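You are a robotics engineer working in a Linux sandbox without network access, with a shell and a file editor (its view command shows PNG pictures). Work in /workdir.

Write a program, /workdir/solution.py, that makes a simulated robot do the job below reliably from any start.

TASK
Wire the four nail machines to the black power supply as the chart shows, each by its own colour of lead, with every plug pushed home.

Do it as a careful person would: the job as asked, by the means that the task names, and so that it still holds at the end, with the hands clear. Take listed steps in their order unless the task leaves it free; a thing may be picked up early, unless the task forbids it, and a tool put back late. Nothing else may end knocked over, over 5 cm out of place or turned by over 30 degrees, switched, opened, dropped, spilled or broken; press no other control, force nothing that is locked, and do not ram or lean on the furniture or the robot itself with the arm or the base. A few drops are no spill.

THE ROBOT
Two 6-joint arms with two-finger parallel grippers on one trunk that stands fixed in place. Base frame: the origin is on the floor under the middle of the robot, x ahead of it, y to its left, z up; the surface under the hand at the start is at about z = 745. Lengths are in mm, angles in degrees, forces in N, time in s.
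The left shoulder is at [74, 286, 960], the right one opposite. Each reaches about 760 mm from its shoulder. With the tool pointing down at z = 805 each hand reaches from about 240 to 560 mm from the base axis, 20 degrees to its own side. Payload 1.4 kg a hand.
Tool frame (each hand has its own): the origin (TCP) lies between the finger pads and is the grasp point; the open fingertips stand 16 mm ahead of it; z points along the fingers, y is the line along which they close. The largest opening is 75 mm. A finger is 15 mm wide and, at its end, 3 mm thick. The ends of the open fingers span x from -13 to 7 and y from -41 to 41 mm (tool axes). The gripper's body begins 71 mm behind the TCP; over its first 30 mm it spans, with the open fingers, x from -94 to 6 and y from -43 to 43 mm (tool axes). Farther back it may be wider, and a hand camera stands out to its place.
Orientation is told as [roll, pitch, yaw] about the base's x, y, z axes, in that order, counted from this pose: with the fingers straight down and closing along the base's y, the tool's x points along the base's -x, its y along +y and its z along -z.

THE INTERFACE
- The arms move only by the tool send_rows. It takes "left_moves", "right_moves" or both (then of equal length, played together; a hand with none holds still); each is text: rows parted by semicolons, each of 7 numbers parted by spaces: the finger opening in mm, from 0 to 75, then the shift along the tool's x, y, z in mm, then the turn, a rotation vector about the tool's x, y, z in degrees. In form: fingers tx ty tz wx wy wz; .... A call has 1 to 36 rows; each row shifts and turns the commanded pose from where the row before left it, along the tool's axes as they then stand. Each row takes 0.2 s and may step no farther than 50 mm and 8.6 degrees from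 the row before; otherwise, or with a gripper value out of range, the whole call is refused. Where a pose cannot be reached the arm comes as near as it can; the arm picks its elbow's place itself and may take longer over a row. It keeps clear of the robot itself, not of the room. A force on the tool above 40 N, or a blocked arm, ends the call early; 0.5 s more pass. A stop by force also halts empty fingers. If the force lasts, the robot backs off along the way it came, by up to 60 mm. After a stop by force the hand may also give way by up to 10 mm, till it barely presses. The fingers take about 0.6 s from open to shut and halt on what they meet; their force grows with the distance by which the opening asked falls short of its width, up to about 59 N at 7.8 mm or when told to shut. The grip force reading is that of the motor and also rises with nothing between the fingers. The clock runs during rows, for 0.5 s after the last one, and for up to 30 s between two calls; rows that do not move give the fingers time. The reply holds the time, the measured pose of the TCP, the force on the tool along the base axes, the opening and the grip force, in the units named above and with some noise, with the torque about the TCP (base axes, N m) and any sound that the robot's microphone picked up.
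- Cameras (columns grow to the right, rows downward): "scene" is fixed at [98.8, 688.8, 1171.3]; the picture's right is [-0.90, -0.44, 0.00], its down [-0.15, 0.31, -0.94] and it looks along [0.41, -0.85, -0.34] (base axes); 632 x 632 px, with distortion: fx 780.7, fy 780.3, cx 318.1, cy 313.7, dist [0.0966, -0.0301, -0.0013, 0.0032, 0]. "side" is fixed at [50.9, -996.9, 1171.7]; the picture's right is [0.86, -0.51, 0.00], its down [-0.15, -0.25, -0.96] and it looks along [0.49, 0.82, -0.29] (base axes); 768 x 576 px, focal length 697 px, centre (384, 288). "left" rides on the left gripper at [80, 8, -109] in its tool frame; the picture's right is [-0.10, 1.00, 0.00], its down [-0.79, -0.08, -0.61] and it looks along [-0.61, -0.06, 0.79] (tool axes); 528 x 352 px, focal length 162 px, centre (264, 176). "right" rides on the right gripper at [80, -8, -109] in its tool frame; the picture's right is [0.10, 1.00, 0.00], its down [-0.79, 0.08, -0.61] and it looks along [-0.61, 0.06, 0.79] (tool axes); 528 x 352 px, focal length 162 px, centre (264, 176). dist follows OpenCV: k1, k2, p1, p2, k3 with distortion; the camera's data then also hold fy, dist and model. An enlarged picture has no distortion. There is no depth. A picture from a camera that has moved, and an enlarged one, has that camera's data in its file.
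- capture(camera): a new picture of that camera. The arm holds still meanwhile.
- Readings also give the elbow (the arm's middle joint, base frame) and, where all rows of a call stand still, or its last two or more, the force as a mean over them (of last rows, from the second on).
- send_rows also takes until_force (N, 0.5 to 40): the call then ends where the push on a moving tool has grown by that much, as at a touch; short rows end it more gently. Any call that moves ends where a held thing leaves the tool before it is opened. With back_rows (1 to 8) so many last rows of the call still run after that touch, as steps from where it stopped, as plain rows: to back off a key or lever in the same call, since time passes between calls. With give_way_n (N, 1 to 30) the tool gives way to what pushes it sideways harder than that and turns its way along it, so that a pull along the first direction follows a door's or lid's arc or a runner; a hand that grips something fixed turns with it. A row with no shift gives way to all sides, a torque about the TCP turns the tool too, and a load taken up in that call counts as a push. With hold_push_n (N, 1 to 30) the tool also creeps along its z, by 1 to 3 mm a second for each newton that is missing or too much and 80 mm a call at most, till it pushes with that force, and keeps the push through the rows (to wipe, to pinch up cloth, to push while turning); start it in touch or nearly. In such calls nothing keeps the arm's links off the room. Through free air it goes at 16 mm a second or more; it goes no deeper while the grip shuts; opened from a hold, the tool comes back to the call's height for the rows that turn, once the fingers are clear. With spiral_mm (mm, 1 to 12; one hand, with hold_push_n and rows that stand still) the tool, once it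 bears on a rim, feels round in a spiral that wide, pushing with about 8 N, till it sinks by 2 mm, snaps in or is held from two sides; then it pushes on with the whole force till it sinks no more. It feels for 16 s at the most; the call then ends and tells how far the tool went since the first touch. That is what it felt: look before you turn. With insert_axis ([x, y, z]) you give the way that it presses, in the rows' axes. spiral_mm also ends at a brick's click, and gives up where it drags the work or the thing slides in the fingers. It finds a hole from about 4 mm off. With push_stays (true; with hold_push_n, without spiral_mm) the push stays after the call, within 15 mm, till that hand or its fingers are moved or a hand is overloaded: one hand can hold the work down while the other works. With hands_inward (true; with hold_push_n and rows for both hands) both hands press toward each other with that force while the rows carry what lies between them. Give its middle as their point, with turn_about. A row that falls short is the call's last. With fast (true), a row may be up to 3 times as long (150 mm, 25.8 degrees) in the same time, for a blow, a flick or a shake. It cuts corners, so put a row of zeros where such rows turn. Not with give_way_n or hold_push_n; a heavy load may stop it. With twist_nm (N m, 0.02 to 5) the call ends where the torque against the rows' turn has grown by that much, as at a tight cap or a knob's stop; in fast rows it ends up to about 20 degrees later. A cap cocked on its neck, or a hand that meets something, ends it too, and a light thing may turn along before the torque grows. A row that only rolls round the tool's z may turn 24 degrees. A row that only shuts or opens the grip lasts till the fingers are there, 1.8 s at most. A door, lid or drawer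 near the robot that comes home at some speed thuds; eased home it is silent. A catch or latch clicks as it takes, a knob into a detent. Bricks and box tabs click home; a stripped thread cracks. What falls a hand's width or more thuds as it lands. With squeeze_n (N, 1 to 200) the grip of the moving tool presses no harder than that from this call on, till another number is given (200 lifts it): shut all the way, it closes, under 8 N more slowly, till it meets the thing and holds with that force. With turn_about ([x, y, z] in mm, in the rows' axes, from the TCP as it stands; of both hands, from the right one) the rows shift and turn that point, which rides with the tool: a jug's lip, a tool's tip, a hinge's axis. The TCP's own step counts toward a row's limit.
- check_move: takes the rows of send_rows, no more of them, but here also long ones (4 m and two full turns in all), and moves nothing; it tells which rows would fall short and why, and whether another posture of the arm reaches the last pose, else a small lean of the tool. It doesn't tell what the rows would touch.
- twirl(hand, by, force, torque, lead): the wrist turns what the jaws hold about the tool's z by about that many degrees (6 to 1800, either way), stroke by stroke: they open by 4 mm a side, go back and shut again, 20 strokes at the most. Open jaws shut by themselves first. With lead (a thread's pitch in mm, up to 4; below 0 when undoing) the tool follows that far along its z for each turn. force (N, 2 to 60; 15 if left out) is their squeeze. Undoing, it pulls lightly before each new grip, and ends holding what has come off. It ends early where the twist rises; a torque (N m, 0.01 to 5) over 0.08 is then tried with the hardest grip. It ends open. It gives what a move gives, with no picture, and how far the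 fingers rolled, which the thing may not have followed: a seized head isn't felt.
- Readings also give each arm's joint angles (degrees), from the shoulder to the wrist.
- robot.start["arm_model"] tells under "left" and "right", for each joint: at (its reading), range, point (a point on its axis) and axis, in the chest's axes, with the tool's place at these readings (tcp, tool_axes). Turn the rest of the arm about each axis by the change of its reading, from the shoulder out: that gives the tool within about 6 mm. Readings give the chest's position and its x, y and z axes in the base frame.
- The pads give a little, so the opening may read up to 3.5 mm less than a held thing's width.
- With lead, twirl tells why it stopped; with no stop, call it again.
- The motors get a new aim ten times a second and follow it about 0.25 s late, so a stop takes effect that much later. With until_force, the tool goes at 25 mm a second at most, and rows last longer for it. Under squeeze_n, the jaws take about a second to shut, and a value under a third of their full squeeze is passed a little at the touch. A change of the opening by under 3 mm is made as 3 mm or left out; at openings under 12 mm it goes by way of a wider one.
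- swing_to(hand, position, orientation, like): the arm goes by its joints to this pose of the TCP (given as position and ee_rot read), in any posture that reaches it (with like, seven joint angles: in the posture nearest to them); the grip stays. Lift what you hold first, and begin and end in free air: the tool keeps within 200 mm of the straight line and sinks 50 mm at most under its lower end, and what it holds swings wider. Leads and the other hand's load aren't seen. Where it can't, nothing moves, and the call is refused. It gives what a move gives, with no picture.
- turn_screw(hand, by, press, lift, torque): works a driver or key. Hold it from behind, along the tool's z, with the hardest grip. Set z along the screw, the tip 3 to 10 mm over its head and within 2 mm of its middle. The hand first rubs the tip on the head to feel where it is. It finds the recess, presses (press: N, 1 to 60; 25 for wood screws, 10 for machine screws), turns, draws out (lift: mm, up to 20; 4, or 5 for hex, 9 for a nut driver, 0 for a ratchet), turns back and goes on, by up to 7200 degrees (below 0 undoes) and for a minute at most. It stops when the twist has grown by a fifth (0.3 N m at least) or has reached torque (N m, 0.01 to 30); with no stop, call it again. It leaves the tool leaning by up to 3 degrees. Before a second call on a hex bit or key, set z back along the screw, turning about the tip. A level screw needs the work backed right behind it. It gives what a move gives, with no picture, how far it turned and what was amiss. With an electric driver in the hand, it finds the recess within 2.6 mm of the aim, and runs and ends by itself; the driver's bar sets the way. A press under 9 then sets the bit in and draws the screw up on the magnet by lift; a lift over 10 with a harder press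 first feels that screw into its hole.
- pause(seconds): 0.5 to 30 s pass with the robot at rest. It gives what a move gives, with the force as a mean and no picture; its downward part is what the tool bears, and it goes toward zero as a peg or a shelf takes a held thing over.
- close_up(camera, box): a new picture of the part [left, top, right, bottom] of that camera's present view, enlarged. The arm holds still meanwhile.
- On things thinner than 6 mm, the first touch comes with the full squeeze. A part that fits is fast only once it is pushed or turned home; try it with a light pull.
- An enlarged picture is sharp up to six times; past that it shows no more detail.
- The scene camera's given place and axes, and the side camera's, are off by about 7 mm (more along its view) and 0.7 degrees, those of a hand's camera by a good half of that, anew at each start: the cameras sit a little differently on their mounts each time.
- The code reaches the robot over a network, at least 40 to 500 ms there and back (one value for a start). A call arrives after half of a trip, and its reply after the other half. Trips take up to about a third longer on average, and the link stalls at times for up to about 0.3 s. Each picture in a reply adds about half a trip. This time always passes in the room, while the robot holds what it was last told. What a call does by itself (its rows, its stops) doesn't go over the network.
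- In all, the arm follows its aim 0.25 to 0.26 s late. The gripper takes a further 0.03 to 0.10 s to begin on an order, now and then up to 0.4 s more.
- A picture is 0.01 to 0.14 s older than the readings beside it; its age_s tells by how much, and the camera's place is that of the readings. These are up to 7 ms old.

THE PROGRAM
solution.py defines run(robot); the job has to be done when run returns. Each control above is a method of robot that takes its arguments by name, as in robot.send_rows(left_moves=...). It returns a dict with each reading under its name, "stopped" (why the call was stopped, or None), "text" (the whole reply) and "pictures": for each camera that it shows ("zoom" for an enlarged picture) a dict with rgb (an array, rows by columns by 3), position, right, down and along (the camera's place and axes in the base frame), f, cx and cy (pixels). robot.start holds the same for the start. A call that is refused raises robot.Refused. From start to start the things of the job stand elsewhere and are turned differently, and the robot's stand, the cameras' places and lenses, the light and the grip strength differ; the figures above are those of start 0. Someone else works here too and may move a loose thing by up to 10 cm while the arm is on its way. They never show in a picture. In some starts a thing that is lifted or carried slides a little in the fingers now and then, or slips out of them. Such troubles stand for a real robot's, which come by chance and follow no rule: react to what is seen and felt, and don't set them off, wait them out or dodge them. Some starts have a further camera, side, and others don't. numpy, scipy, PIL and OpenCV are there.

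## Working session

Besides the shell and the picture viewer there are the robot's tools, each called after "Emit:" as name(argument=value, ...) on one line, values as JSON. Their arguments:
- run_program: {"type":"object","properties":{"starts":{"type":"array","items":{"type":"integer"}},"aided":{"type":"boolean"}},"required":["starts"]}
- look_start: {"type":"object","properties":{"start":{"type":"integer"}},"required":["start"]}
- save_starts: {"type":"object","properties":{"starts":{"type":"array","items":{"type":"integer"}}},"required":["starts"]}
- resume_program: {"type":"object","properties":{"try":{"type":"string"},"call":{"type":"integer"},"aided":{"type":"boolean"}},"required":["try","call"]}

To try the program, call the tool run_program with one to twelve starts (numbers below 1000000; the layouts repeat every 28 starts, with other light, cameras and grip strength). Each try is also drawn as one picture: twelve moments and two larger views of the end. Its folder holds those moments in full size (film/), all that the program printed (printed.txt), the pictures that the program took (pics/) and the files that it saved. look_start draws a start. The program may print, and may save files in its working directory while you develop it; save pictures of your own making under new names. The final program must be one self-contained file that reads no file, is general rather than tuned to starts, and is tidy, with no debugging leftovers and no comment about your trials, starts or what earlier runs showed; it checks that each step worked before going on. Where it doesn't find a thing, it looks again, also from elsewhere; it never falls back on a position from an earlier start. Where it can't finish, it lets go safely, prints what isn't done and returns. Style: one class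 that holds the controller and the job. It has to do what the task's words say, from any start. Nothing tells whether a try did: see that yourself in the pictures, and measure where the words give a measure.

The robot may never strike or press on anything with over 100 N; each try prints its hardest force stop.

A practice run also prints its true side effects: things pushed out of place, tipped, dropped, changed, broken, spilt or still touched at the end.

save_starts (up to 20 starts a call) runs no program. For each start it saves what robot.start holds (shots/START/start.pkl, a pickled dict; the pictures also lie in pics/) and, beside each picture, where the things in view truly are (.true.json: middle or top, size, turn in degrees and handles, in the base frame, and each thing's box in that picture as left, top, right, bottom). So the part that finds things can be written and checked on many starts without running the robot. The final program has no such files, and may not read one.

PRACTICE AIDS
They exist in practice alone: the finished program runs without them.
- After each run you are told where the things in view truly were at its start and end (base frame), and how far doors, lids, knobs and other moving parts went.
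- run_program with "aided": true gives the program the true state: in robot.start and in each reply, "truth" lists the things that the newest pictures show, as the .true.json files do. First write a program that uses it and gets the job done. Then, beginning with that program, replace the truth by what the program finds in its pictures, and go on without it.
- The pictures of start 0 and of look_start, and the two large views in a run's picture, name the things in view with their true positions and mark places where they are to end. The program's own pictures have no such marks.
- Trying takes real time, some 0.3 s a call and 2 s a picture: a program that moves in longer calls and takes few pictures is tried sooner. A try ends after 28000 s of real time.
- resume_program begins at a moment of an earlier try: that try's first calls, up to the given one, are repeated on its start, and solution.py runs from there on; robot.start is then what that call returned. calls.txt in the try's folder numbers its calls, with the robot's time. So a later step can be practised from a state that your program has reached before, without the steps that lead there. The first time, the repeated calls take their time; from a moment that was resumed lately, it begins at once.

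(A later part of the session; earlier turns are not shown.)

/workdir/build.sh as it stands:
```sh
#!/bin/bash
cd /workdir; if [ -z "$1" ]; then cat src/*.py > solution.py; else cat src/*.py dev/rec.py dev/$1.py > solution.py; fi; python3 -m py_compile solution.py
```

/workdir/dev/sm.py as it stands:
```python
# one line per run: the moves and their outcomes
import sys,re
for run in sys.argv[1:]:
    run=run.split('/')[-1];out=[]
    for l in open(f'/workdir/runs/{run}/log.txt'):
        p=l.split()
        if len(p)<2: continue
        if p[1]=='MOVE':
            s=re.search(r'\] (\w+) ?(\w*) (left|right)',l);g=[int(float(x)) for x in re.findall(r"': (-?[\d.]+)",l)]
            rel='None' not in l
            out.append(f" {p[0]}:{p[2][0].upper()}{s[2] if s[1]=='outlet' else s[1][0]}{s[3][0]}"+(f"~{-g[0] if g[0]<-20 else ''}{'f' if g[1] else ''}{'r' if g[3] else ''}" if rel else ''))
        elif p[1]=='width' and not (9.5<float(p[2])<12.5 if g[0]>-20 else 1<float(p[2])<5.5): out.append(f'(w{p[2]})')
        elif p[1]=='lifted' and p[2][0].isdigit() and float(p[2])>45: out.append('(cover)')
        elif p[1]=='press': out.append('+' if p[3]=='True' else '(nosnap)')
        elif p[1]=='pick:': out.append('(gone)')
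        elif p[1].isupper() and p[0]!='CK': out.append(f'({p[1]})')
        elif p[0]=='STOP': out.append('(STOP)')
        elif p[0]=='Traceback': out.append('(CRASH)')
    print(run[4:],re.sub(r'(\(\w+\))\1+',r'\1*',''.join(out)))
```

Emit:
resume_program(try="026_start69", call=440, aided=true)

```text
start 69: the program ran to its end; ended at 684 s after 16 calls; force stops 0; side effects: yellow lead is still touched; picture: runs/028_start69/film.png
truly, at the start (base frame, mm): red lead middle [361.0, -247.0, 747.0]; red plug middle [378.0, -77.0, 751.0], turned 168.0 degrees; red plug middle [421.0, -90.0, 751.0], turned -6.0 degrees; green lead middle [329.0, 281.0, 747.0]; green plug middle [301.0, 113.0, 751.0], turned 139.0 degrees; green plug middle [345.0, 112.0, 751.0], turned 177.0 degrees; yellow lead middle [418.0, 181.0, 747.0]; yellow plug middle [409.0, 19.0, 751.0], turned -6.0 degrees; yellow plug middle [454.0, 12.0, 751.0], turned 168.0 degrees; blue lead middle [325.0, -396.0, 748.0]; blue plug middle [306.0, -236.0, 751.0], turned 169.0 degrees; blue plug middle [355.0, -221.0, 751.0], turned 172.0 degrees; wax warmer middle [538.0, -250.0, 796.0], turned -88.0 degrees; brush cleaner middle [543.0, -400.0, 797.0], turned -88.0 degrees; dust fan middle [524.0, 140.0, 779.0], turned -88.0 degrees; power supply middle [656.0, -51.0, 779.0], turned -88.0 degrees
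truly, at the end (base frame, mm): red lead middle [379.0, -221.0, 752.0]; red plug middle [383.0, -67.0, 751.0], turned 11.0 degrees; red plug middle [535.0, -118.0, 779.0], turned -29.0 degrees; green lead middle [342.0, 10.0, 758.0]; green plug middle [533.0, -76.0, 779.0], turned 100.0 degrees; green plug middle [464.0, 138.0, 779.0], turned -105.0 degrees; yellow lead middle [368.0, 61.0, 771.0]; yellow plug middle [532.0, -34.0, 779.0], turned 113.0 degrees; yellow plug middle [363.0, 24.0, 766.0], turned 167.0 degrees; blue lead middle [289.0, -427.0, 747.0]; blue plug middle [303.0, -241.0, 751.0], turned -14.0 degrees; blue plug middle [485.0, -402.0, 779.0], turned -127.0 degrees; dust fan middle [524.0, 140.0, 779.0], turned -88.0 degrees; nail drill middle [519.0, 289.0, 791.0], turned -88.0 degrees; power supply middle [657.0, -51.0, 779.0], turned -88.0 degrees; brush cleaner middle [544.0, -400.0, 797.0], turned -88.0 degrees
```

```bash
cd /workdir && cat runs/028_start69/log.txt | cut -c1-200; cat runs/028_start69/calls.txt | tail -17; cat dev/pic.py
```

```text
6   lifted 158.4375
lift False 22.4
13   lifted 0.0
lift True 50.4
440 664.3 s send_rows
441 670.3 s send_rows
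442 672.8 s send_rows
443 674.0 s send_rows
444 674.1 s close_up
445 675.6 s send_rows
446 675.8 s close_up
447 676.3 s close_up
448 677.8 s send_rows
449 679.3 s send_rows
450 680.4 s send_rows
451 680.6 s close_up
452 682.2 s send_rows
453 682.4 s close_up
454 682.8 s close_up
455 683.1 s capture
456 683.4 s capture
from replay import *
# pic.py cols run:a-b,c ...  pictures taken in those calls
I,L=[],[]
for a in sys.argv[2:]:
    run,sel=a.split(':');r=Replay('runs/'+run)
    for s in sel.split(','):
        s=[int(x) for x in s.split('-')]
        for i in range(s[0],s[-1]+1):
            n,k,c=r.calls[i-1]
            if n in('capture','close_up'):
                p=c['pictures'].get('zoom') or c['pictures'][k['camera']]
                I.append(cv2.imdecode(p['rgb'],1)[...,::-1].copy());L.append(f'{run[4:]} {i}')
c=int(sys.argv[1]);mont(I,c,'tmp/m.png',min(528,1600//c),L)
```

```bash
cd /workdir && export OMP_NUM_THREADS=1 OPENBLAS_NUM_THREADS=1 && python3 dev/pic.py 4 028_start69:1-16
```

```text
(no output)
```

View /workdir/tmp/m.png

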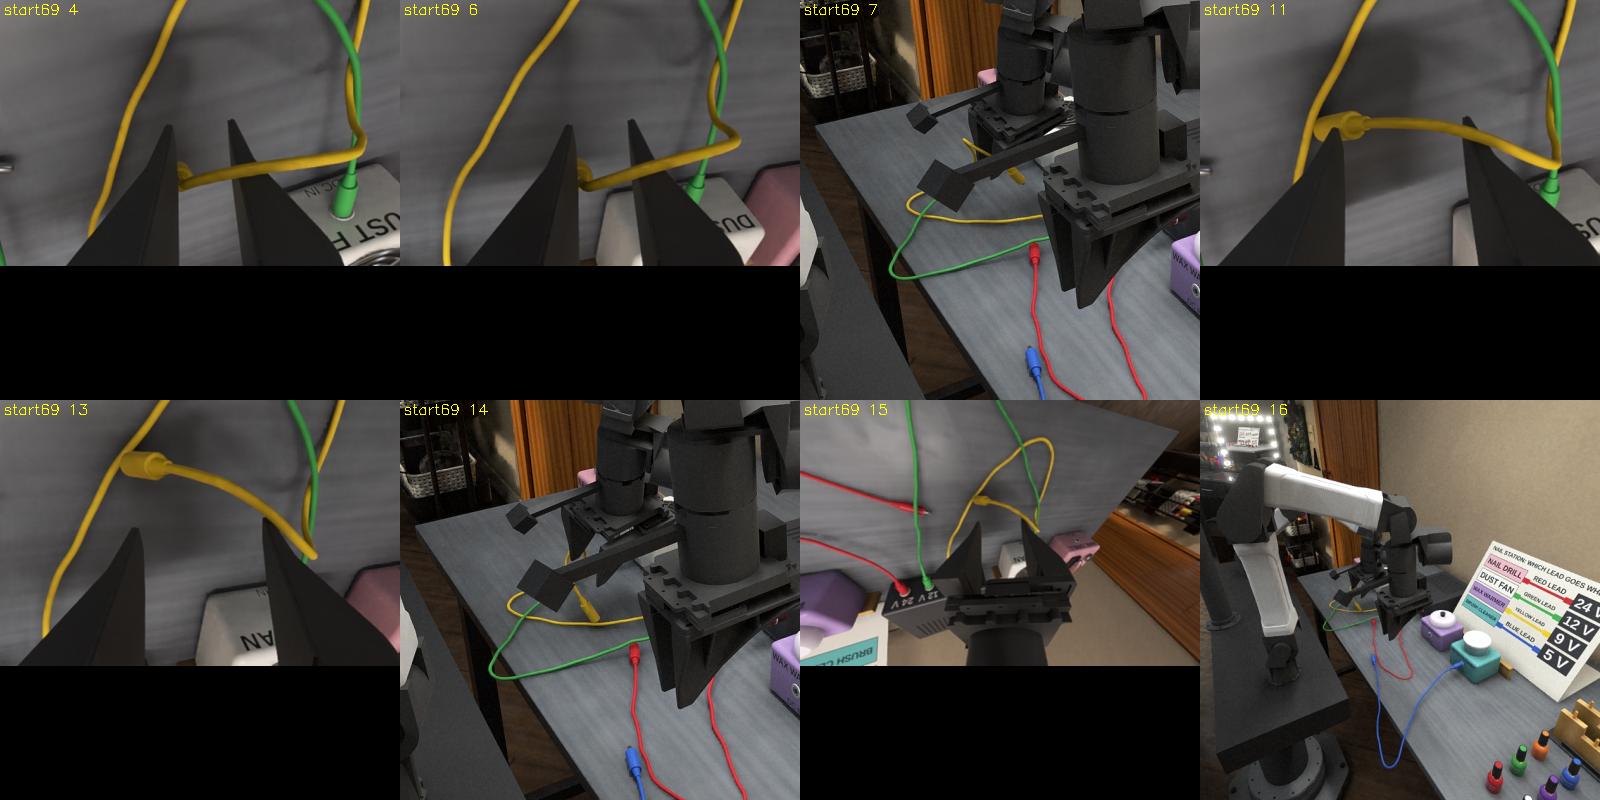

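```bash
cd /workdir && ./build.sh x && cp -r src tmp/src_029
```

```text
(no output)
```

Emit:
run_program(starts=[84,86,87,83,108,85,88,89,97,81,70,91], aided=true)

```text
start 84: the program ran to its end; ended at 1162 s after 732 calls; force stops 0; side effects: none; picture: runs/029_start84/film.png
truly, at the start (base frame, mm): red lead middle [439.0, -313.0, 747.0]; red plug middle [430.0, -143.0, 751.0], turned 176.0 degrees; red plug middle [474.0, -147.0, 751.0], turned 0.0 degrees; green lead middle [340.0, 187.0, 747.0]; green plug middle [332.0, 17.0, 751.0], turned 155.0 degrees; green plug middle [377.0, 21.0, 751.0], turned -179.0 degrees; yellow lead middle [377.0, 120.0, 748.0]; yellow plug middle [357.0, -49.0, 751.0], turned 2.0 degrees; yellow plug middle [402.0, -48.0, 751.0], turned 3.0 degrees; blue lead middle [325.0, -359.0, 747.0]; blue plug middle [343.0, -190.0, 751.0], turned -13.0 degrees; blue plug middle [387.0, -201.0, 751.0], turned -13.0 degrees; wax warmer middle [573.0, -286.0, 796.0], turned -88.0 degrees; dust fan middle [560.0, 104.0, 779.0], turned -88.0 degrees; brush cleaner middle [579.0, -436.0, 797.0], turned -88.0 degrees; nail drill middle [555.0, 254.0, 791.0], turned -88.0 degrees
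truly, at the end (base frame, mm): red lead middle [434.0, -4.0, 764.0]; red plug middle [494.0, 252.0, 779.0], turned -89.0 degrees; red plug middle [570.0, -154.0, 779.0], turned -33.0 degrees; green lead middle [387.0, -56.0, 756.0]; green plug middle [568.0, -112.0, 779.0], turned 95.0 degrees; green plug middle [501.0, 102.0, 779.0], turned -94.0 degrees; yellow lead middle [401.0, -117.0, 761.0]; yellow plug middle [515.0, -287.0, 779.0], turned 97.0 degrees; yellow plug middle [566.0, -69.0, 779.0], turned 97.0 degrees; blue lead middle [436.0, -187.0, 761.0]; blue plug middle [565.0, -28.0, 779.0], turned -87.0 degrees; blue plug middle [520.0, -437.0, 779.0], turned -87.0 degrees; brush cleaner middle [579.0, -435.0, 797.0], turned -88.0 degrees; gel polish bottle middle [398.0, -707.0, 780.0], turned -88.0 degrees; wax warmer middle [574.0, -286.0, 796.0], turned -88.0 degrees; nail drill middle [554.0, 254.0, 791.0], turned -88.0 degrees

start 86: the program ran to its end; ended at 958 s after 693 calls; force stops 0; side effects: none; picture: runs/029_start86/film.png
truly, at the start (base frame, mm): red lead middle [371.0, -165.0, 747.0]; red plug middle [323.0, -1.0, 751.0], turned -174.0 degrees; red plug middle [368.0, 5.0, 751.0], turned 11.0 degrees; green lead middle [303.0, 289.0, 747.0]; green plug middle [266.0, 123.0, 751.0], turned 135.0 degrees; green plug middle [311.0, 119.0, 751.0], turned 172.0 degrees; yellow lead middle [374.0, 246.0, 747.0]; yellow plug middle [355.0, 77.0, 751.0], turned 2.0 degrees; yellow plug middle [400.0, 79.0, 751.0], turned 170.0 degrees; blue lead middle [315.0, -264.0, 747.0]; blue plug middle [278.0, -114.0, 751.0], turned -151.0 degrees; blue plug middle [316.0, -91.0, 751.0], turned 36.0 degrees;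 dust fan middle [489.0, 175.0, 779.0], turned -88.0 degrees; wax warmer middle [503.0, -215.0, 796.0], turned -88.0 degrees; nail drill middle [484.0, 325.0, 791.0], turned -88.0 degrees; brush cleaner middle [508.0, -365.0, 797.0], turned -88.0 degrees
truly, at the end (base frame, mm): red lead middle [335.0, 94.0, 765.0]; red plug middle [422.0, 323.0, 780.0], turned -90.0 degrees; red plug middle [500.0, -83.0, 779.0], turned -54.0 degrees; green lead middle [307.0, 46.0, 756.0]; green plug middle [498.0, -41.0, 779.0], turned 165.0 degrees; green plug middle [429.0, 174.0, 779.0], turned -125.0 degrees; yellow lead middle [313.0, -85.0, 758.0]; yellow plug middle [443.0, -217.0, 779.0], turned -93.0 degrees; yellow plug middle [497.0, 1.0, 779.0], turned -173.0 degrees; blue lead middle [345.0, -139.0, 756.0]; blue plug middle [495.0, 43.0, 779.0], turned -77.0 degrees; blue plug middle [448.0, -366.0, 779.0], turned -71.0 degrees; gel polish bottle middle [327.0, -636.0, 780.0], turned -88.0 degrees; nail drill middle [481.0, 325.0, 791.0], turned -88.0 degrees; brush cleaner middle [508.0, -365.0, 797.0], turned -88.0 degrees; gel polish bottle middle [392.0, -634.0, 780.0], turned -88.0 degrees

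start 87: the program ran to its end; ended at 1193 s after 941 calls; force stops 0; side effects: none; picture: runs/029_start87/film.png
truly, at the start (base frame, mm): red lead middle [412.0, -304.0, 747.0]; red plug middle [384.0, -151.0, 751.0], turned -155.0 degrees; red plug middle [424.0, -132.0, 751.0], turned 28.0 degrees; green lead middle [364.0, 139.0, 747.0]; green plug middle [266.0, -1.0, 751.0], turned 126.0 degrees; green plug middle [306.0, -21.0, 751.0], turned 150.0 degrees; yellow lead middle [376.0, 191.0, 749.0]; yellow plug middle [348.0, 33.0, 751.0], turned -3.0 degrees; yellow plug middle [388.0, 20.0, 751.0], turned 155.0 degrees; blue lead middle [233.0, -360.0, 739.0]; blue plug middle [262.0, -193.0, 751.0], turned -19.0 degrees; blue plug middle [304.0, -207.0, 751.0], turned -19.0 degrees; dust fan middle [489.0, 175.0, 779.0], turned -88.0 degrees; wax warmer middle [503.0, -215.0, 796.0], turned -88.0 degrees; nail drill middle [484.0, 325.0, 791.0], turned -88.0 degrees; brush cleaner middle [508.0, -365.0, 797.0], turned -88.0 degrees
truly, at the end (base frame, mm): red lead middle [337.0, 94.0, 764.0]; red plug middle [499.0, -82.0, 779.0], turned 85.0 degrees; red plug middle [425.0, 323.0, 779.0], turned -88.0 degrees; green lead middle [380.0, 112.0, 757.0]; green plug middle [498.0, -40.0, 779.0], turned -101.0 degrees; green plug middle [430.0, 173.0, 779.0], turned -53.0 degrees; yellow lead middle [366.0, -45.0, 762.0]; yellow plug middle [442.0, -217.0, 779.0], turned 59.0 degrees; yellow plug middle [496.0, 2.0, 779.0], turned -86.0 degrees; blue lead middle [345.0, -157.0, 756.0]; blue plug middle [495.0, 44.0, 779.0], turned -82.0 degrees; blue plug middle [447.0, -366.0, 778.0], turned -88.0 degrees; gel polish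 bottle middle [327.0, -636.0, 780.0], turned -88.0 degrees; nail drill middle [485.0, 325.0, 791.0], turned -88.0 degrees; brush cleaner middle [507.0, -364.0, 797.0], turned -88.0 degrees; gel polish bottle middle [392.0, -634.0, 780.0], turned -88.0 degrees

start 83: the program ran to its end; ended at 1411 s after 790 calls; force stops 0; side effects: none; picture: runs/029_start83/film.png
truly, at the start (base frame, mm): red lead middle [434.0, -354.0, 748.0]; red plug middle [427.0, -183.0, 751.0], turned 147.0 degrees; red plug middle [465.0, -206.0, 751.0], turned -29.0 degrees; green lead middle [417.0, 30.0, 748.0]; green plug middle [327.0, -111.0, 751.0], turned -20.0 degrees; green plug middle [368.0, -136.0, 751.0], turned 141.0 degrees; yellow lead middle [375.0, 111.0, 748.0]; yellow plug middle [410.0, -29.0, 755.0], turned 171.0 degrees; yellow plug middle [464.0, -55.0, 751.0], turned 9.0 degrees; blue lead middle [400.0, -480.0, 747.0]; blue plug middle [340.0, -320.0, 751.0], turned -173.0 degrees; blue plug middle [384.0, -310.0, 751.0], turned 25.0 degrees; dust fan middle [560.0, 33.0, 779.0], turned -88.0 degrees; wax warmer middle [573.0, -356.0, 796.0], turned -88.0 degrees; nail drill middle [555.0, 183.0, 791.0], turned -88.0 degrees; brush cleaner middle [579.0, -506.0, 797.0], turned -88.0 degrees
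truly, at the end (base frame, mm): red lead middle [413.0, -58.0, 760.0]; red plug middle [496.0, 181.0, 779.0], turned -77.0 degrees; red plug middle [570.0, -224.0, 779.0], turned 19.0 degrees; green lead middle [403.0, -124.0, 762.0]; green plug middle [569.0, -182.0, 779.0], turned -92.0 degrees; green plug middle [500.0, 31.0, 779.0], turned -40.0 degrees; yellow lead middle [411.0, -206.0, 760.0]; yellow plug middle [567.0, -140.0, 779.0], turned -106.0 degrees; yellow plug middle [514.0, -358.0, 779.0], turned 102.0 degrees; blue lead middle [417.0, -297.0, 756.0]; blue plug middle [566.0, -99.0, 779.0], turned -84.0 degrees; blue plug middle [520.0, -508.0, 779.0], turned -85.0 degrees; wax warmer middle [574.0, -356.0, 796.0], turned -88.0 degrees; brush cleaner middle [580.0, -506.0, 797.0], turned -88.0 degrees; nail drill middle [555.0, 184.0, 791.0], turned -88.0 degrees; gel polish bottle middle [398.0, -778.0, 780.0], turned -88.0 degrees

start 108: the program ran to its end; ended at 1261 s after 922 calls; force stops 0; side effects: none; picture: runs/029_start108/film.png
truly, at the start (base frame, mm): red lead middle [383.0, -220.0, 747.0]; red plug middle [332.0, -65.0, 751.0], turned -157.0 degrees; red plug middle [373.0, -48.0, 751.0], turned 25.0 degrees; green lead middle [247.0, 175.0, 747.0]; green plug middle [288.0, 10.0, 751.0], turned -159.0 degrees; green plug middle [330.0, 27.0, 751.0], turned -160.0 degrees; yellow lead middle [395.0, 253.0, 747.0]; yellow plug middle [373.0, 84.0, 751.0], turned 5.0 degrees; yellow plug middle [417.0, 84.0, 751.0], turned 172.0 degrees; blue lead middle [314.0, -304.0, 747.0]; blue plug middle [274.0, -139.0, 751.0], turned 180.0 degrees; blue plug middle [319.0, -134.0, 751.0], turned 16.0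 degrees; wax warmer middle [503.0, -215.0, 796.0], turned -88.0 degrees; dust fan middle [489.0, 175.0, 779.0], turned -88.0 degrees; brush cleaner middle [508.0, -365.0, 797.0], turned -88.0 degrees; nail drill middle [484.0, 325.0, 791.0], turned -88.0 degrees
truly, at the end (base frame, mm): red lead middle [336.0, 94.0, 762.0]; red plug middle [423.0, 323.0, 779.0], turned 93.0 degrees; red plug middle [500.0, -84.0, 779.0], turned -64.0 degrees; green lead middle [307.0, 39.0, 758.0]; green plug middle [498.0, -42.0, 779.0], turned -92.0 degrees; green plug middle [429.0, 174.0, 779.0], turned -108.0 degrees; yellow lead middle [329.0, -85.0, 758.0]; yellow plug middle [496.0, 0.0, 779.0], turned -140.0 degrees; yellow plug middle [443.0, -216.0, 779.0], turned -96.0 degrees; blue lead middle [363.0, -140.0, 762.0]; blue plug middle [494.0, 42.0, 779.0], turned -87.0 degrees; blue plug middle [448.0, -364.0, 779.0], turned -54.0 degrees; gel polish bottle middle [327.0, -636.0, 780.0], turned -88.0 degrees; brush cleaner middle [508.0, -364.0, 797.0], turned -89.0 degrees; nail drill middle [484.0, 325.0, 791.0], turned -88.0 degrees; gel polish bottle middle [392.0, -634.0, 780.0], turned -88.0 degrees

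start 85: the program ran to its end; ended at 1098 s after 910 calls; force stops 0; side effects: none; picture: runs/029_start85/film.png
truly, at the start (base frame, mm): red lead middle [465.0, 220.0, 749.0]; red plug middle [383.0, 375.0, 751.0], turned -159.0 degrees; red plug middle [428.0, 380.0, 751.0], turned 128.0 degrees; green lead middle [122.0, 564.0, 747.0]; green plug middle [209.0, 417.0, 751.0], turned 178.0 degrees; green plug middle [244.0, 445.0, 751.0], turned -142.0 degrees; yellow lead middle [209.0, 603.0, 747.0]; yellow plug middle [302.0, 461.0, 751.0], turned 45.0 degrees; yellow plug middle [336.0, 491.0, 751.0], turned -146.0 degrees; blue lead middle [490.0, 137.0, 747.0]; blue plug middle [390.0, 277.0, 751.0], turned -159.0 degrees; blue plug middle [432.0, 289.0, 751.0], turned 10.0 degrees; dust fan middle [322.0, 619.0, 779.0], turned -43.0 degrees; wax warmer middle [607.0, 353.0, 796.0], turned -43.0 degrees
truly, at the end (base frame, mm): red lead middle [327.0, 457.0, 768.0]; red plug middle [173.0, 679.0, 779.0], turned 136.0 degrees; red plug middle [512.0, 444.0, 779.0], turned 121.0 degrees; green lead middle [316.0, 394.0, 758.0]; green plug middle [481.0, 473.0, 779.0], turned -60.0 degrees; green plug middle [281.0, 576.0, 778.0], turned 144.0 degrees; yellow lead middle [392.0, 328.0, 757.0]; yellow plug middle [450.0, 502.0, 779.0], turned -160.0 degrees; yellow plug middle [567.0, 311.0, 779.0], turned -56.0 degrees; blue lead middle [462.0, 323.0, 767.0]; blue plug middle [419.0, 530.0, 779.0], turned -44.0 degrees; blue plug middle [677.0, 209.0, 779.0], turned -44.0 degrees; dust fan middle [321.0, 620.0, 779.0], turned -43.0 degrees; nail drill middle [213.0, 722.0, 791.0], turned -43.0 degrees; power supply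 middle [551.0, 579.0, 779.0], turned -43.0 degrees; wax warmer middle [608.0, 354.0, 796.0], turned -43.0 degrees

start 88: the program ran to its end; ended at 968 s after 708 calls; force stops 0; side effects: none; picture: runs/029_start88/film.png
truly, at the start (base frame, mm): red lead middle [379.0, -214.0, 747.0]; red plug middle [423.0, -48.0, 751.0], turned 159.0 degrees; red plug middle [463.0, -68.0, 751.0], turned -7.0 degrees; green lead middle [298.0, 158.0, 746.0]; green plug middle [335.0, -8.0, 751.0], turned -160.0 degrees; green plug middle [377.0, 8.0, 751.0], turned -160.0 degrees; yellow lead middle [414.0, 284.0, 747.0]; yellow plug middle [418.0, 114.0, 751.0], turned 14.0 degrees; yellow plug middle [462.0, 121.0, 751.0], turned -178.0 degrees; blue lead middle [325.0, -304.0, 748.0]; blue plug middle [352.0, -136.0, 751.0], turned -17.0 degrees; blue plug middle [396.0, -150.0, 751.0], turned -19.0 degrees; wax warmer middle [573.0, -215.0, 796.0], turned -88.0 degrees; dust fan middle [560.0, 175.0, 779.0], turned -88.0 degrees; brush cleaner middle [579.0, -365.0, 797.0], turned -88.0 degrees; nail drill middle [554.0, 325.0, 791.0], turned -88.0 degrees
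truly, at the end (base frame, mm): red lead middle [434.0, 69.0, 764.0]; red plug middle [493.0, 322.0, 779.0], turned -157.0 degrees; red plug middle [570.0, -82.0, 779.0], turned 81.0 degrees; green lead middle [378.0, 47.0, 756.0]; green plug middle [568.0, -40.0, 779.0], turned -89.0 degrees; green plug middle [500.0, 173.0, 779.0], turned -91.0 degrees; yellow lead middle [383.0, -87.0, 757.0]; yellow plug middle [513.0, -217.0, 779.0], turned -79.0 degrees; yellow plug middle [567.0, 2.0, 779.0], turned -124.0 degrees; blue lead middle [439.0, -115.0, 760.0]; blue plug middle [566.0, 44.0, 779.0], turned -87.0 degrees; blue plug middle [520.0, -366.0, 779.0], turned -86.0 degrees; gel polish bottle middle [398.0, -636.0, 780.0], turned -88.0 degrees; nail drill middle [553.0, 325.0, 791.0], turned -88.0 degrees; gel polish bottle middle [463.0, -634.0, 780.0], turned -88.0 degrees; gel polish bottle middle [401.0, -701.0, 780.0], turned -88.0 degrees

start 89: the program ran to its end; ended at 1446 s after 817 calls; force stops 0; side effects: none; picture: runs/029_start89/film.png
truly, at the start (base frame, mm): red lead middle [386.0, -214.0, 748.0]; red plug middle [414.0, -45.0, 751.0], turned 173.0 degrees; red plug middle [454.0, -61.0, 751.0], turned 169.0 degrees; green lead middle [322.0, 368.0, 748.0]; green plug middle [294.0, 201.0, 751.0], turned -121.0 degrees; green plug middle [339.0, 199.0, 751.0], turned 174.0 degrees; yellow lead middle [287.0, 179.0, 747.0]; yellow plug middle [321.0, 12.0, 751.0], turned 23.0 degrees; yellow plug middle [363.0, 27.0, 751.0], turned -169.0 degrees; blue lead middle [356.0, -260.0, 749.0]; blue plug middle [313.0, -84.0, 751.0], turned 25.0 degrees; blue plug middle [361.0, -104.0, 751.0], turned 5.0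 degrees; wax warmer middle [538.0, -179.0, 796.0], turned -88.0 degrees; brush cleaner middle [543.0, -329.0, 797.0], turned -88.0 degrees; dust fan middle [524.0, 210.0, 779.0], turned -88.0 degrees; nail drill middle [519.0, 360.0, 791.0], turned -88.0 degrees
truly, at the end (base frame, mm): red lead middle [369.0, 138.0, 759.0]; red plug middle [460.0, 358.0, 779.0], turned -88.0 degrees; red plug middle [535.0, -47.0, 779.0], turned -5.0 degrees; green lead middle [342.0, 76.0, 756.0]; green plug middle [533.0, -5.0, 779.0], turned 97.0 degrees; green plug middle [463.0, 209.0, 778.0], turned -107.0 degrees; yellow lead middle [351.0, -44.0, 757.0]; yellow plug middle [480.0, -181.0, 779.0], turned -91.0 degrees; yellow plug middle [532.0, 37.0, 779.0], turned -90.0 degrees; blue lead middle [378.0, -118.0, 756.0]; blue plug middle [530.0, 79.0, 779.0], turned -86.0 degrees; blue plug middle [483.0, -331.0, 779.0], turned -85.0 degrees; gel polish bottle middle [363.0, -601.0, 780.0], turned -88.0 degrees; gel polish bottle middle [428.0, -598.0, 780.0], turned -88.0 degrees; nail drill middle [519.0, 360.0, 791.0], turned -88.0 degrees; gel polish bottle middle [365.0, -666.0, 780.0], turned -88.0 degrees

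start 97: the program ran to its end; ended at 1090 s after 800 calls; force stops 0; side effects: none; picture: runs/029_start97/film.png
truly, at the start (base frame, mm): red lead middle [361.0, -247.0, 747.0]; red plug middle [378.0, -77.0, 751.0], turned 168.0 degrees; red plug middle [421.0, -89.0, 751.0], turned -6.0 degrees; green lead middle [329.0, 281.0, 747.0]; green plug middle [301.0, 113.0, 751.0], turned 139.0 degrees; green plug middle [345.0, 112.0, 751.0], turned 177.0 degrees; yellow lead middle [418.0, 181.0, 747.0]; yellow plug middle [409.0, 19.0, 751.0], turned -6.0 degrees; yellow plug middle [454.0, 12.0, 751.0], turned 168.0 degrees; blue lead middle [326.0, -396.0, 748.0]; blue plug middle [306.0, -235.0, 751.0], turned 169.0 degrees; blue plug middle [355.0, -221.0, 751.0], turned 172.0 degrees; wax warmer middle [538.0, -250.0, 796.0], turned -88.0 degrees; dust fan middle [524.0, 140.0, 779.0], turned -88.0 degrees; brush cleaner middle [543.0, -400.0, 797.0], turned -88.0 degrees; nail drill middle [519.0, 290.0, 791.0], turned -88.0 degrees
truly, at the end (base frame, mm): red lead middle [374.0, 48.0, 761.0]; red plug middle [459.0, 287.0, 779.0], turned -89.0 degrees; red plug middle [535.0, -118.0, 779.0], turned -19.0 degrees; green lead middle [344.0, 4.0, 756.0]; green plug middle [533.0, -76.0, 779.0], turned 106.0 degrees; green plug middle [465.0, 138.0, 779.0], turned -121.0 degrees; yellow lead middle [378.0, -108.0, 758.0]; yellow plug middle [532.0, -34.0, 779.0], turned 110.0 degrees; yellow plug middle [479.0, -252.0, 779.0], turned 96.0 degrees; blue lead middle [379.0, -194.0, 757.0]; blue plug middle [530.0, 8.0, 779.0], turned -83.0 degrees; blue plug middle [485.0, -402.0, 779.0], turned -36.0 degrees; brush cleaner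 middle [544.0, -400.0, 797.0], turned -88.0 degrees; gel polish bottle middle [363.0, -671.0, 780.0], turned -88.0 degrees; wax warmer middle [539.0, -250.0, 796.0], turned -88.0 degrees; gel polish bottle middle [428.0, -669.0, 780.0], turned -88.0 degrees

start 81: the program ran to its end; ended at 864 s after 660 calls; force stops 0; side effects: none; picture: runs/029_start81/film.png
truly, at the start (base frame, mm): red lead middle [435.0, -184.0, 747.0]; red plug middle [361.0, -36.0, 751.0], turned -152.0 degrees; red plug middle [401.0, -15.0, 751.0], turned 30.0 degrees; green lead middle [334.0, 330.0, 748.0]; green plug middle [327.0, 160.0, 751.0], turned 112.0 degrees; green plug middle [373.0, 164.0, 751.0], turned -162.0 degrees; yellow lead middle [376.0, 247.0, 747.0]; yellow plug middle [425.0, 84.0, 751.0], turned 31.0 degrees; yellow plug middle [466.0, 102.0, 751.0], turned -169.0 degrees; blue lead middle [269.0, -310.0, 688.0]; blue plug middle [324.0, -173.0, 751.0], turned -35.0 degrees; blue plug middle [357.0, -207.0, 751.0], turned -39.0 degrees; wax warmer middle [573.0, -215.0, 796.0], turned -88.0 degrees; nail drill middle [554.0, 325.0, 791.0], turned -88.0 degrees; brush cleaner middle [579.0, -365.0, 797.0], turned -88.0 degrees
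truly, at the end (base frame, mm): red lead middle [403.0, 99.0, 761.0]; red plug middle [495.0, 323.0, 779.0], turned -87.0 degrees; red plug middle [570.0, -83.0, 779.0], turned -64.0 degrees; green lead middle [377.0, 46.0, 756.0]; green plug middle [569.0, -41.0, 779.0], turned -99.0 degrees; green plug middle [500.0, 173.0, 779.0], turned -133.0 degrees; yellow lead middle [383.0, -90.0, 759.0]; yellow plug middle [515.0, -216.0, 779.0], turned -91.0 degrees; yellow plug middle [568.0, 1.0, 779.0], turned 110.0 degrees; blue lead middle [419.0, -144.0, 759.0]; blue plug middle [566.0, 42.0, 779.0], turned -88.0 degrees; blue plug middle [519.0, -366.0, 779.0], turned -104.0 degrees; gel polish bottle middle [398.0, -636.0, 780.0], turned -88.0 degrees; gel polish bottle middle [463.0, -634.0, 780.0], turned -88.0 degrees; brush cleaner middle [578.0, -365.0, 797.0], turned -88.0 degrees; nail drill middle [555.0, 325.0, 791.0], turned -88.0 degrees

start 70: the program ran to its end; ended at 1072 s after 780 calls; force stops 0; side effects: none; picture: runs/029_start70/film.png
truly, at the start (base frame, mm): red lead middle [463.0, -320.0, 747.0]; red plug middle [414.0, -177.0, 751.0], turned -143.0 degrees; red plug middle [448.0, -149.0, 751.0], turned 43.0 degrees; green lead middle [239.0, 74.0, 723.0]; green plug middle [312.0, -74.0, 751.0], turned -138.0 degrees; green plug middle [347.0, -45.0, 751.0], turned -141.0 degrees; yellow lead middle [395.0, 192.0, 747.0]; yellow plug middle [361.0, 25.0, 751.0], turned 1.0 degrees; yellow plug middle [405.0, 22.0, 751.0], turned 166.0 degrees; blue lead middle [274.0, -402.0, 742.0]; blue plug middle [304.0, -235.0, 751.0], turned -19.0 degrees; blue plug middle [346.0, -250.0, 751.0], turned -19.0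 degrees; wax warmer middle [538.0, -250.0, 796.0], turned -88.0 degrees; dust fan middle [524.0, 140.0, 779.0], turned -88.0 degrees; brush cleaner middle [543.0, -400.0, 797.0], turned -88.0 degrees; nail drill middle [519.0, 290.0, 791.0], turned -88.0 degrees
truly, at the end (base frame, mm): red lead middle [415.0, 76.0, 777.0]; red plug middle [534.0, -118.0, 779.0], turned -88.0 degrees; red plug middle [459.0, 287.0, 779.0], turned 91.0 degrees; green lead middle [343.0, 11.0, 758.0]; green plug middle [533.0, -76.0, 779.0], turned -89.0 degrees; green plug middle [466.0, 138.0, 779.0], turned -88.0 degrees; yellow lead middle [348.0, -121.0, 758.0]; yellow plug middle [480.0, -252.0, 779.0], turned -94.0 degrees; yellow plug middle [531.0, -34.0, 779.0], turned -100.0 degrees; blue lead middle [378.0, -194.0, 757.0]; blue plug middle [530.0, 7.0, 778.0], turned -86.0 degrees; blue plug middle [484.0, -402.0, 779.0], turned -88.0 degrees; brush cleaner middle [544.0, -400.0, 797.0], turned -88.0 degrees; gel polish bottle middle [363.0, -671.0, 780.0], turned -88.0 degrees; nail drill middle [519.0, 289.0, 791.0], turned -88.0 degrees; gel polish bottle middle [428.0, -669.0, 780.0], turned -88.0 degrees

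start 91: the program ran to its end; ended at 925 s after 688 calls; force stops 0; side effects: none; picture: runs/029_start91/film.png
truly, at the start (base frame, mm): red lead middle [479.0, -263.0, 747.0]; red plug middle [423.0, -103.0, 751.0], turned -171.0 degrees; red plug middle [467.0, -94.0, 751.0], turned 16.0 degrees; green lead middle [382.0, 201.0, 747.0]; green plug middle [373.0, 51.0, 751.0], turned -23.0 degrees; green plug middle [413.0, 32.0, 751.0], turned 152.0 degrees; yellow lead middle [426.0, 271.0, 747.0]; yellow plug middle [433.0, 101.0, 751.0], turned 14.0 degrees; yellow plug middle [477.0, 109.0, 751.0], turned 179.0 degrees; blue lead middle [366.0, -357.0, 747.0]; blue plug middle [346.0, -189.0, 751.0], turned 176.0 degrees; blue plug middle [390.0, -189.0, 751.0], turned 8.0 degrees; wax warmer middle [573.0, -215.0, 796.0], turned -88.0 degrees; dust fan middle [560.0, 175.0, 779.0], turned -88.0 degrees; brush cleaner middle [579.0, -365.0, 797.0], turned -88.0 degrees; nail drill middle [554.0, 325.0, 791.0], turned -88.0 degrees
truly, at the end (base frame, mm): red lead middle [404.0, 97.0, 759.0]; red plug middle [496.0, 322.0, 779.0], turned -83.0 degrees; red plug middle [570.0, -82.0, 779.0], turned -41.0 degrees; green lead middle [387.0, 16.0, 757.0]; green plug middle [568.0, -41.0, 779.0], turned -109.0 degrees; green plug middle [500.0, 173.0, 779.0], turned -103.0 degrees; yellow lead middle [406.0, -42.0, 759.0]; yellow plug middle [514.0, -217.0, 779.0], turned -85.0 degrees; yellow plug middle [567.0, 2.0, 779.0], turned -130.0 degrees; blue lead middle [413.0, -157.0, 756.0]; blue plug middle [565.0, 43.0, 779.0], turned -86.0 degrees; blue plug middle [520.0, -366.0, 779.0], turned -45.0 degrees; gel polish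 bottle middle [398.0, -636.0, 780.0], turned -88.0 degrees; gel polish bottle middle [463.0, -634.0, 780.0], turned -88.0 degrees; nail drill middle [555.0, 325.0, 791.0], turned -88.0 degrees; brush cleaner middle [580.0, -365.0, 797.0], turned -88.0 degrees
```

```bash
cd /workdir && export OMP_NUM_THREADS=1 OPENBLAS_NUM_THREADS=1 && python3 dev/sm.py runs/029_* | cut -c1-330; cat dev/home.py; cat runs/029_*/printed.txt | head
```

```text
start108  90:Bbr+ 150:Gdl+ 203:R4r+ 258:B1r+ 320:G3l+ 382:Y2l~ 427:Y2l+ 488:Ywl~50 543:Ywr+ 596:Rnr~50(STRAIN) 667:Rnl~80(w0.0) 700:Rnr~(cover) 741:Rnl~100 796:Rnr~65 850:Rnl+
start70  93:Bbr+ 149:B1r+ 208:Gdl+ 272:G3l+ 336:Y2l+ 394:Ywl~ 438:Ywr+ 495:R4r~f 536:R4r~ 586:R4l+ 639:Rnr~50f 694:Rnl+
start81  90:R4r+ 148:B1r+ 220:Gdl+ 278:G3l+ 339:Y2l+ 405:Bbr+ 465:Ywr+ 532:Rnr~ 583:Rnl+
start83  93:Gdl+ 152:R4r+ 204:G3l~(SHORT) 254:G3r+ 306:Bbr~ 353:Bbr+ 412:B1r+ 484:Y2l~50 535:Y2r+ 591:Rnr~50 653:Rnl+ 711:Ywr+
start84  90:Gdl+ 147:G3l+ 204:Bbr+ 261:B1r+ 331:R4r+ 384:Y2l+ 439:Rnr~ 484:Ywl~50 535:Ywr+ 598:Rnr~50 649:Rnl+
start85  83:Gdl+ 145:Bbl+ 217:R4l~ 258:R4l+ 310:Y2l~ 354:Y2l+ 410:G3l~ 453:G3l+ 510:Ywl(cover) 550:Ywl(cover) 590:Rnl+ 655:Ywl~50 709:Ywl+ 766:B1l~100 828:B1l+(NOTAGAIN)
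start86  90:R4r+ 145:Bbr+ 205:B1r+ 276:Gdl+ 331:Y2l+ 387:G3l+ 455:Ywr+ 516:Rnr~80 575:Rnl~ 620:Rnl+
start87  90:Gdl+ 154:Bbr+ 209:B1r~ 258:G3l+ 330:B1l+ 406:Y2l~80 463:Y2l~ 509:Y2l+ 570:R4r~r 621:R4r+ 677:Rnr~65 734:Rnl+ 806:Ywl~100 866:Ywr+
start88  90:Bbr+ 154:Gdl+ 210:G3l+ 273:R4r+ 327:Y2l+ 384:B1r+ 449:Ywl~(cover) 489:Ywr+ 560:Rnl~65 614:Rnl+
start89  90:Bbr+ 147:B1r+ 209:Gdl+ 267:G3l+ 339:R4r+ 400:Y2l~50 446:Y2l~80 503:Y2l+ 559:Ywl~65 614:Ywl+ 686:Rnl~ 733:Rnl+
start91  90:Bbr+ 145:B1r+ 214:R4r+ 266:Y2l+ 322:Gdl+ 377:G3l+ 432:Rnr~ 477:Rnl+ 541:Ywl~80 598:Ywr+
start97  93:Gdl+ 145:R4r+ 198:Bbr+ 254:G3l+ 316:Y2l~r 363:Y2l+ 427:Ywl~50 478:B1r~50 531:B1r+ 592:Ywr+ 654:Rnr~120 723:Rnl+
# home.py RUN...: plug depth relative to its machine, from the last truth of each
import pickle,sys,numpy as np
for run in sys.argv[1:]:
    start,calls=pickle.load(open(run+'/rec.pkl','rb'))
    M={};P={}
    for nm,k,c in calls:
        if nm not in('close_up','capture'): continue
        T=c.get('truth',[])
        for t in T:
            if t['name'] in('dust fan','wax warmer','nail drill','brush cleaner','power supply'): M.setdefault(t['name'],[]).append(t)
        for t in T:
            if t['name'].endswith('plug') and abs(t['centre'][2]-779)<3:
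                own={'red':'nail drill','green':'dust fan','yellow':'wax warmer','blue':'brush cleaner'}[t['name'].split()[0]]
                for m in T:
                    if m['name'] in(own,'power supply'):
                        d=np.array(m['centre'])-t['centre'];a=np.radians(m['yaw']+90)
                        if np.linalg.norm(d[:2])<(150 if m['name']!=own else 80): P[t['name'][0]+m['name'][0]]=round(float(abs(d[0]*np.cos(a)+d[1]*np.sin(a))),1)
    print(run[5:],dict(sorted(P.items(),key=lambda e:e[0][::-1])),'moved',{n[0]:(round(float(np.linalg.norm(np.array(L[-1]['centre'])-L[0]['centre']))),round(L[-1]['yaw']-L[0]['yaw'])) for n,L in M.items() if np.linalg.norm(np.array(L[-1]['centre'])-L[0]['centre'])>2.5})
```

```bash
cd /workdir && export OMP_NUM_THREADS=1 OPENBLAS_NUM_THREADS=1 && timeout 500 python3 dev/home.py runs/029_* | cut -c1-200; grep -n "review\|AGAIN" runs/029_start85/log.txt | tail -14 | cut -c1-160; grep -n -B6 -A12 STRAIN runs/029_start108/log.txt | cut -c1-200
```

```text
029_start108 {'bb': 60.0, 'gd': 59.0, 'rn': 61.0, 'bp': 124.9, 'gp': 123.8, 'rp': 123.3, 'yp': 124.4, 'yw': 61.0} moved {}
029_start70 {'bb': 60.0, 'gd': 59.0, 'rn': 60.0, 'bp': 123.9, 'gp': 123.8, 'rp': 124.3, 'yp': 124.3, 'yw': 59.0} moved {}
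029_start81 {'bb': 59.0, 'gd': 60.1, 'rn': 60.0, 'bp': 123.9, 'gp': 123.8, 'rp': 124.3, 'yp': 123.3, 'yw': 59.0} moved {}
029_start83 {'bb': 60.0, 'gd': 61.1, 'rn': 59.1, 'bp': 123.9, 'gp': 123.8, 'rp': 124.3, 'yp': 124.3, 'yw': 60.0} moved {}
029_start84 {'bb': 59.0, 'gd': 60.0, 'rn': 60.0, 'bp': 124.9, 'gp': 124.8, 'rp': 124.3, 'yp': 125.3, 'yw': 59.0} moved {}
029_start85 {'bb': 59.4, 'gd': 59.5, 'rn': 58.7, 'bp': 125.9, 'gp': 125.3, 'rp': 125.3, 'yp': 125.2, 'yw': 59.4} moved {}
029_start86 {'bb': 60.0, 'gd': 60.0, 'rn': 59.0, 'bp': 124.9, 'gp': 124.8, 'rp': 124.3, 'yp': 124.3, 'yw': 59.0} moved {'n': (3, 0)}
029_start87 {'bb': 60.0, 'gd': 59.0, 'rn': 60.0, 'bp': 123.9, 'gp': 123.8, 'rp': 124.3, 'yp': 124.3, 'yw': 60.0} moved {}
029_start88 {'bb': 59.0, 'gd': 60.0, 'rn': 60.1, 'bp': 123.9, 'gp': 124.8, 'rp': 124.3, 'yp': 124.3, 'yw': 60.0} moved {}
029_start89 {'bb': 60.0, 'gd': 59.1, 'rn': 59.0, 'bp': 124.9, 'gp': 124.8, 'rp': 124.3, 'yp': 124.3, 'yw': 59.0} moved {'d': (3, 0)}
029_start91 {'bb': 60.0, 'gd': 60.0, 'rn': 59.1, 'bp': 124.9, 'gp': 124.8, 'rp': 124.3, 'yp': 124.3, 'yw': 60.0} moved {}
029_start97 {'bb': 59.0, 'gd': 60.0, 'rn': 60.1, 'bp': 124.9, 'gp': 124.8, 'rp': 124.3, 'yp': 124.3, 'yw': 60.0} moved {}
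185:879   review nail drill [ 0.3  -2.92 -0.05] [-0.02  0.01  0.  ] [0.95]
186:881   review dust fan [-1.42  1.05 -0.09] [-0.01  0.01  0.01] [0.93]
187:883   review outlet 1 [-0.54  2.18 -0.03] [-0.    0.   -0.01] [0.96]
188:885   review outlet 2 [-1.21  1.2  -0.06] [-0.01  0.01  0.  ] [0.93]
189:887   review outlet 3 [ 0.59  2.57 -0.06] [ 0.   -0.   -0.04] [0.99]
190:889   review outlet 4 [ 0.63  0.65 -0.07] [-0.02  0.02 -0.04] [1.]
191:891   review wax warmer [ 0.69  0.97 -0.11] [ 0.01 -0.01  0.  ] [0.95]
192:901   NOTAGAIN brush cleaner
122-596 seen red 321.0 -48.0 108 0.9 13:0.0c 50:0.0 65:0.0c 80:0.0c 100:1.0c 120:1.0c 145:0.0
123-596 MOVE red [321. -48.   4.] nail drill right {'hold': -50, 'flip': 0, 'tilt': 5, 'roll': 0, 'haul': False} 7.4 (array([413.,  41.,   6.]), 1)
124-601 placed cable [0. 0. 0.] 0.91
125-603 pick cable -0.5 0.86
126-613   width 2.2 [ 2.13  0.48 -2.52] [-3.02 -0.26 -7.6 ]
127-621   lifted 0.0
128:628   STRAIN [ 1.53 15.83  3.75]
129-642   lifted 0.8125
130-645   review dust fan [-0.67  0.47 -0.08] [-0.  0.  0.] [0.95]
131-647   review outlet 1 [-1.73  0.48 -0.06] [-0.    0.01 -0.03] [0.95]
132-649   review outlet 2 [-0.72  1.56 -0.03] [-0.    0.   -0.08] [1.]
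133-651   review outlet 3 [-2.4   0.29 -0.04] [-0.   -0.02 -0.09] [0.99]
134-654   review outlet 4 [-1.39 -1.83 -0.05] [-0.    0.01  0.  ] [0.93]
135-656   review wax warmer [-0.41  0.5  -0.09] [ 0.   -0.01  0.  ] [0.97]
136-658   review brush cleaner [-1.61  2.29 -0.04] [-0.   -0.07  0.  ] [0.94]
137-CK 658 658
138-667 seen red 414.0 17.0 85 0.96 13:0.3 50:1.0 65:0.3 80:0.0 100:0.0 120:0.0 145:0.0c
139-667 MOVE red [414.  17.   5.] nail drill left {'hold': -80, 'flip': 0, 'tilt': 5, 'roll': 0, 'haul': False} 5.1 (array([396.,  64.,   6.]), 46)
140-671 placed cable [-1.84 -7.54 12.99] 0.78
```

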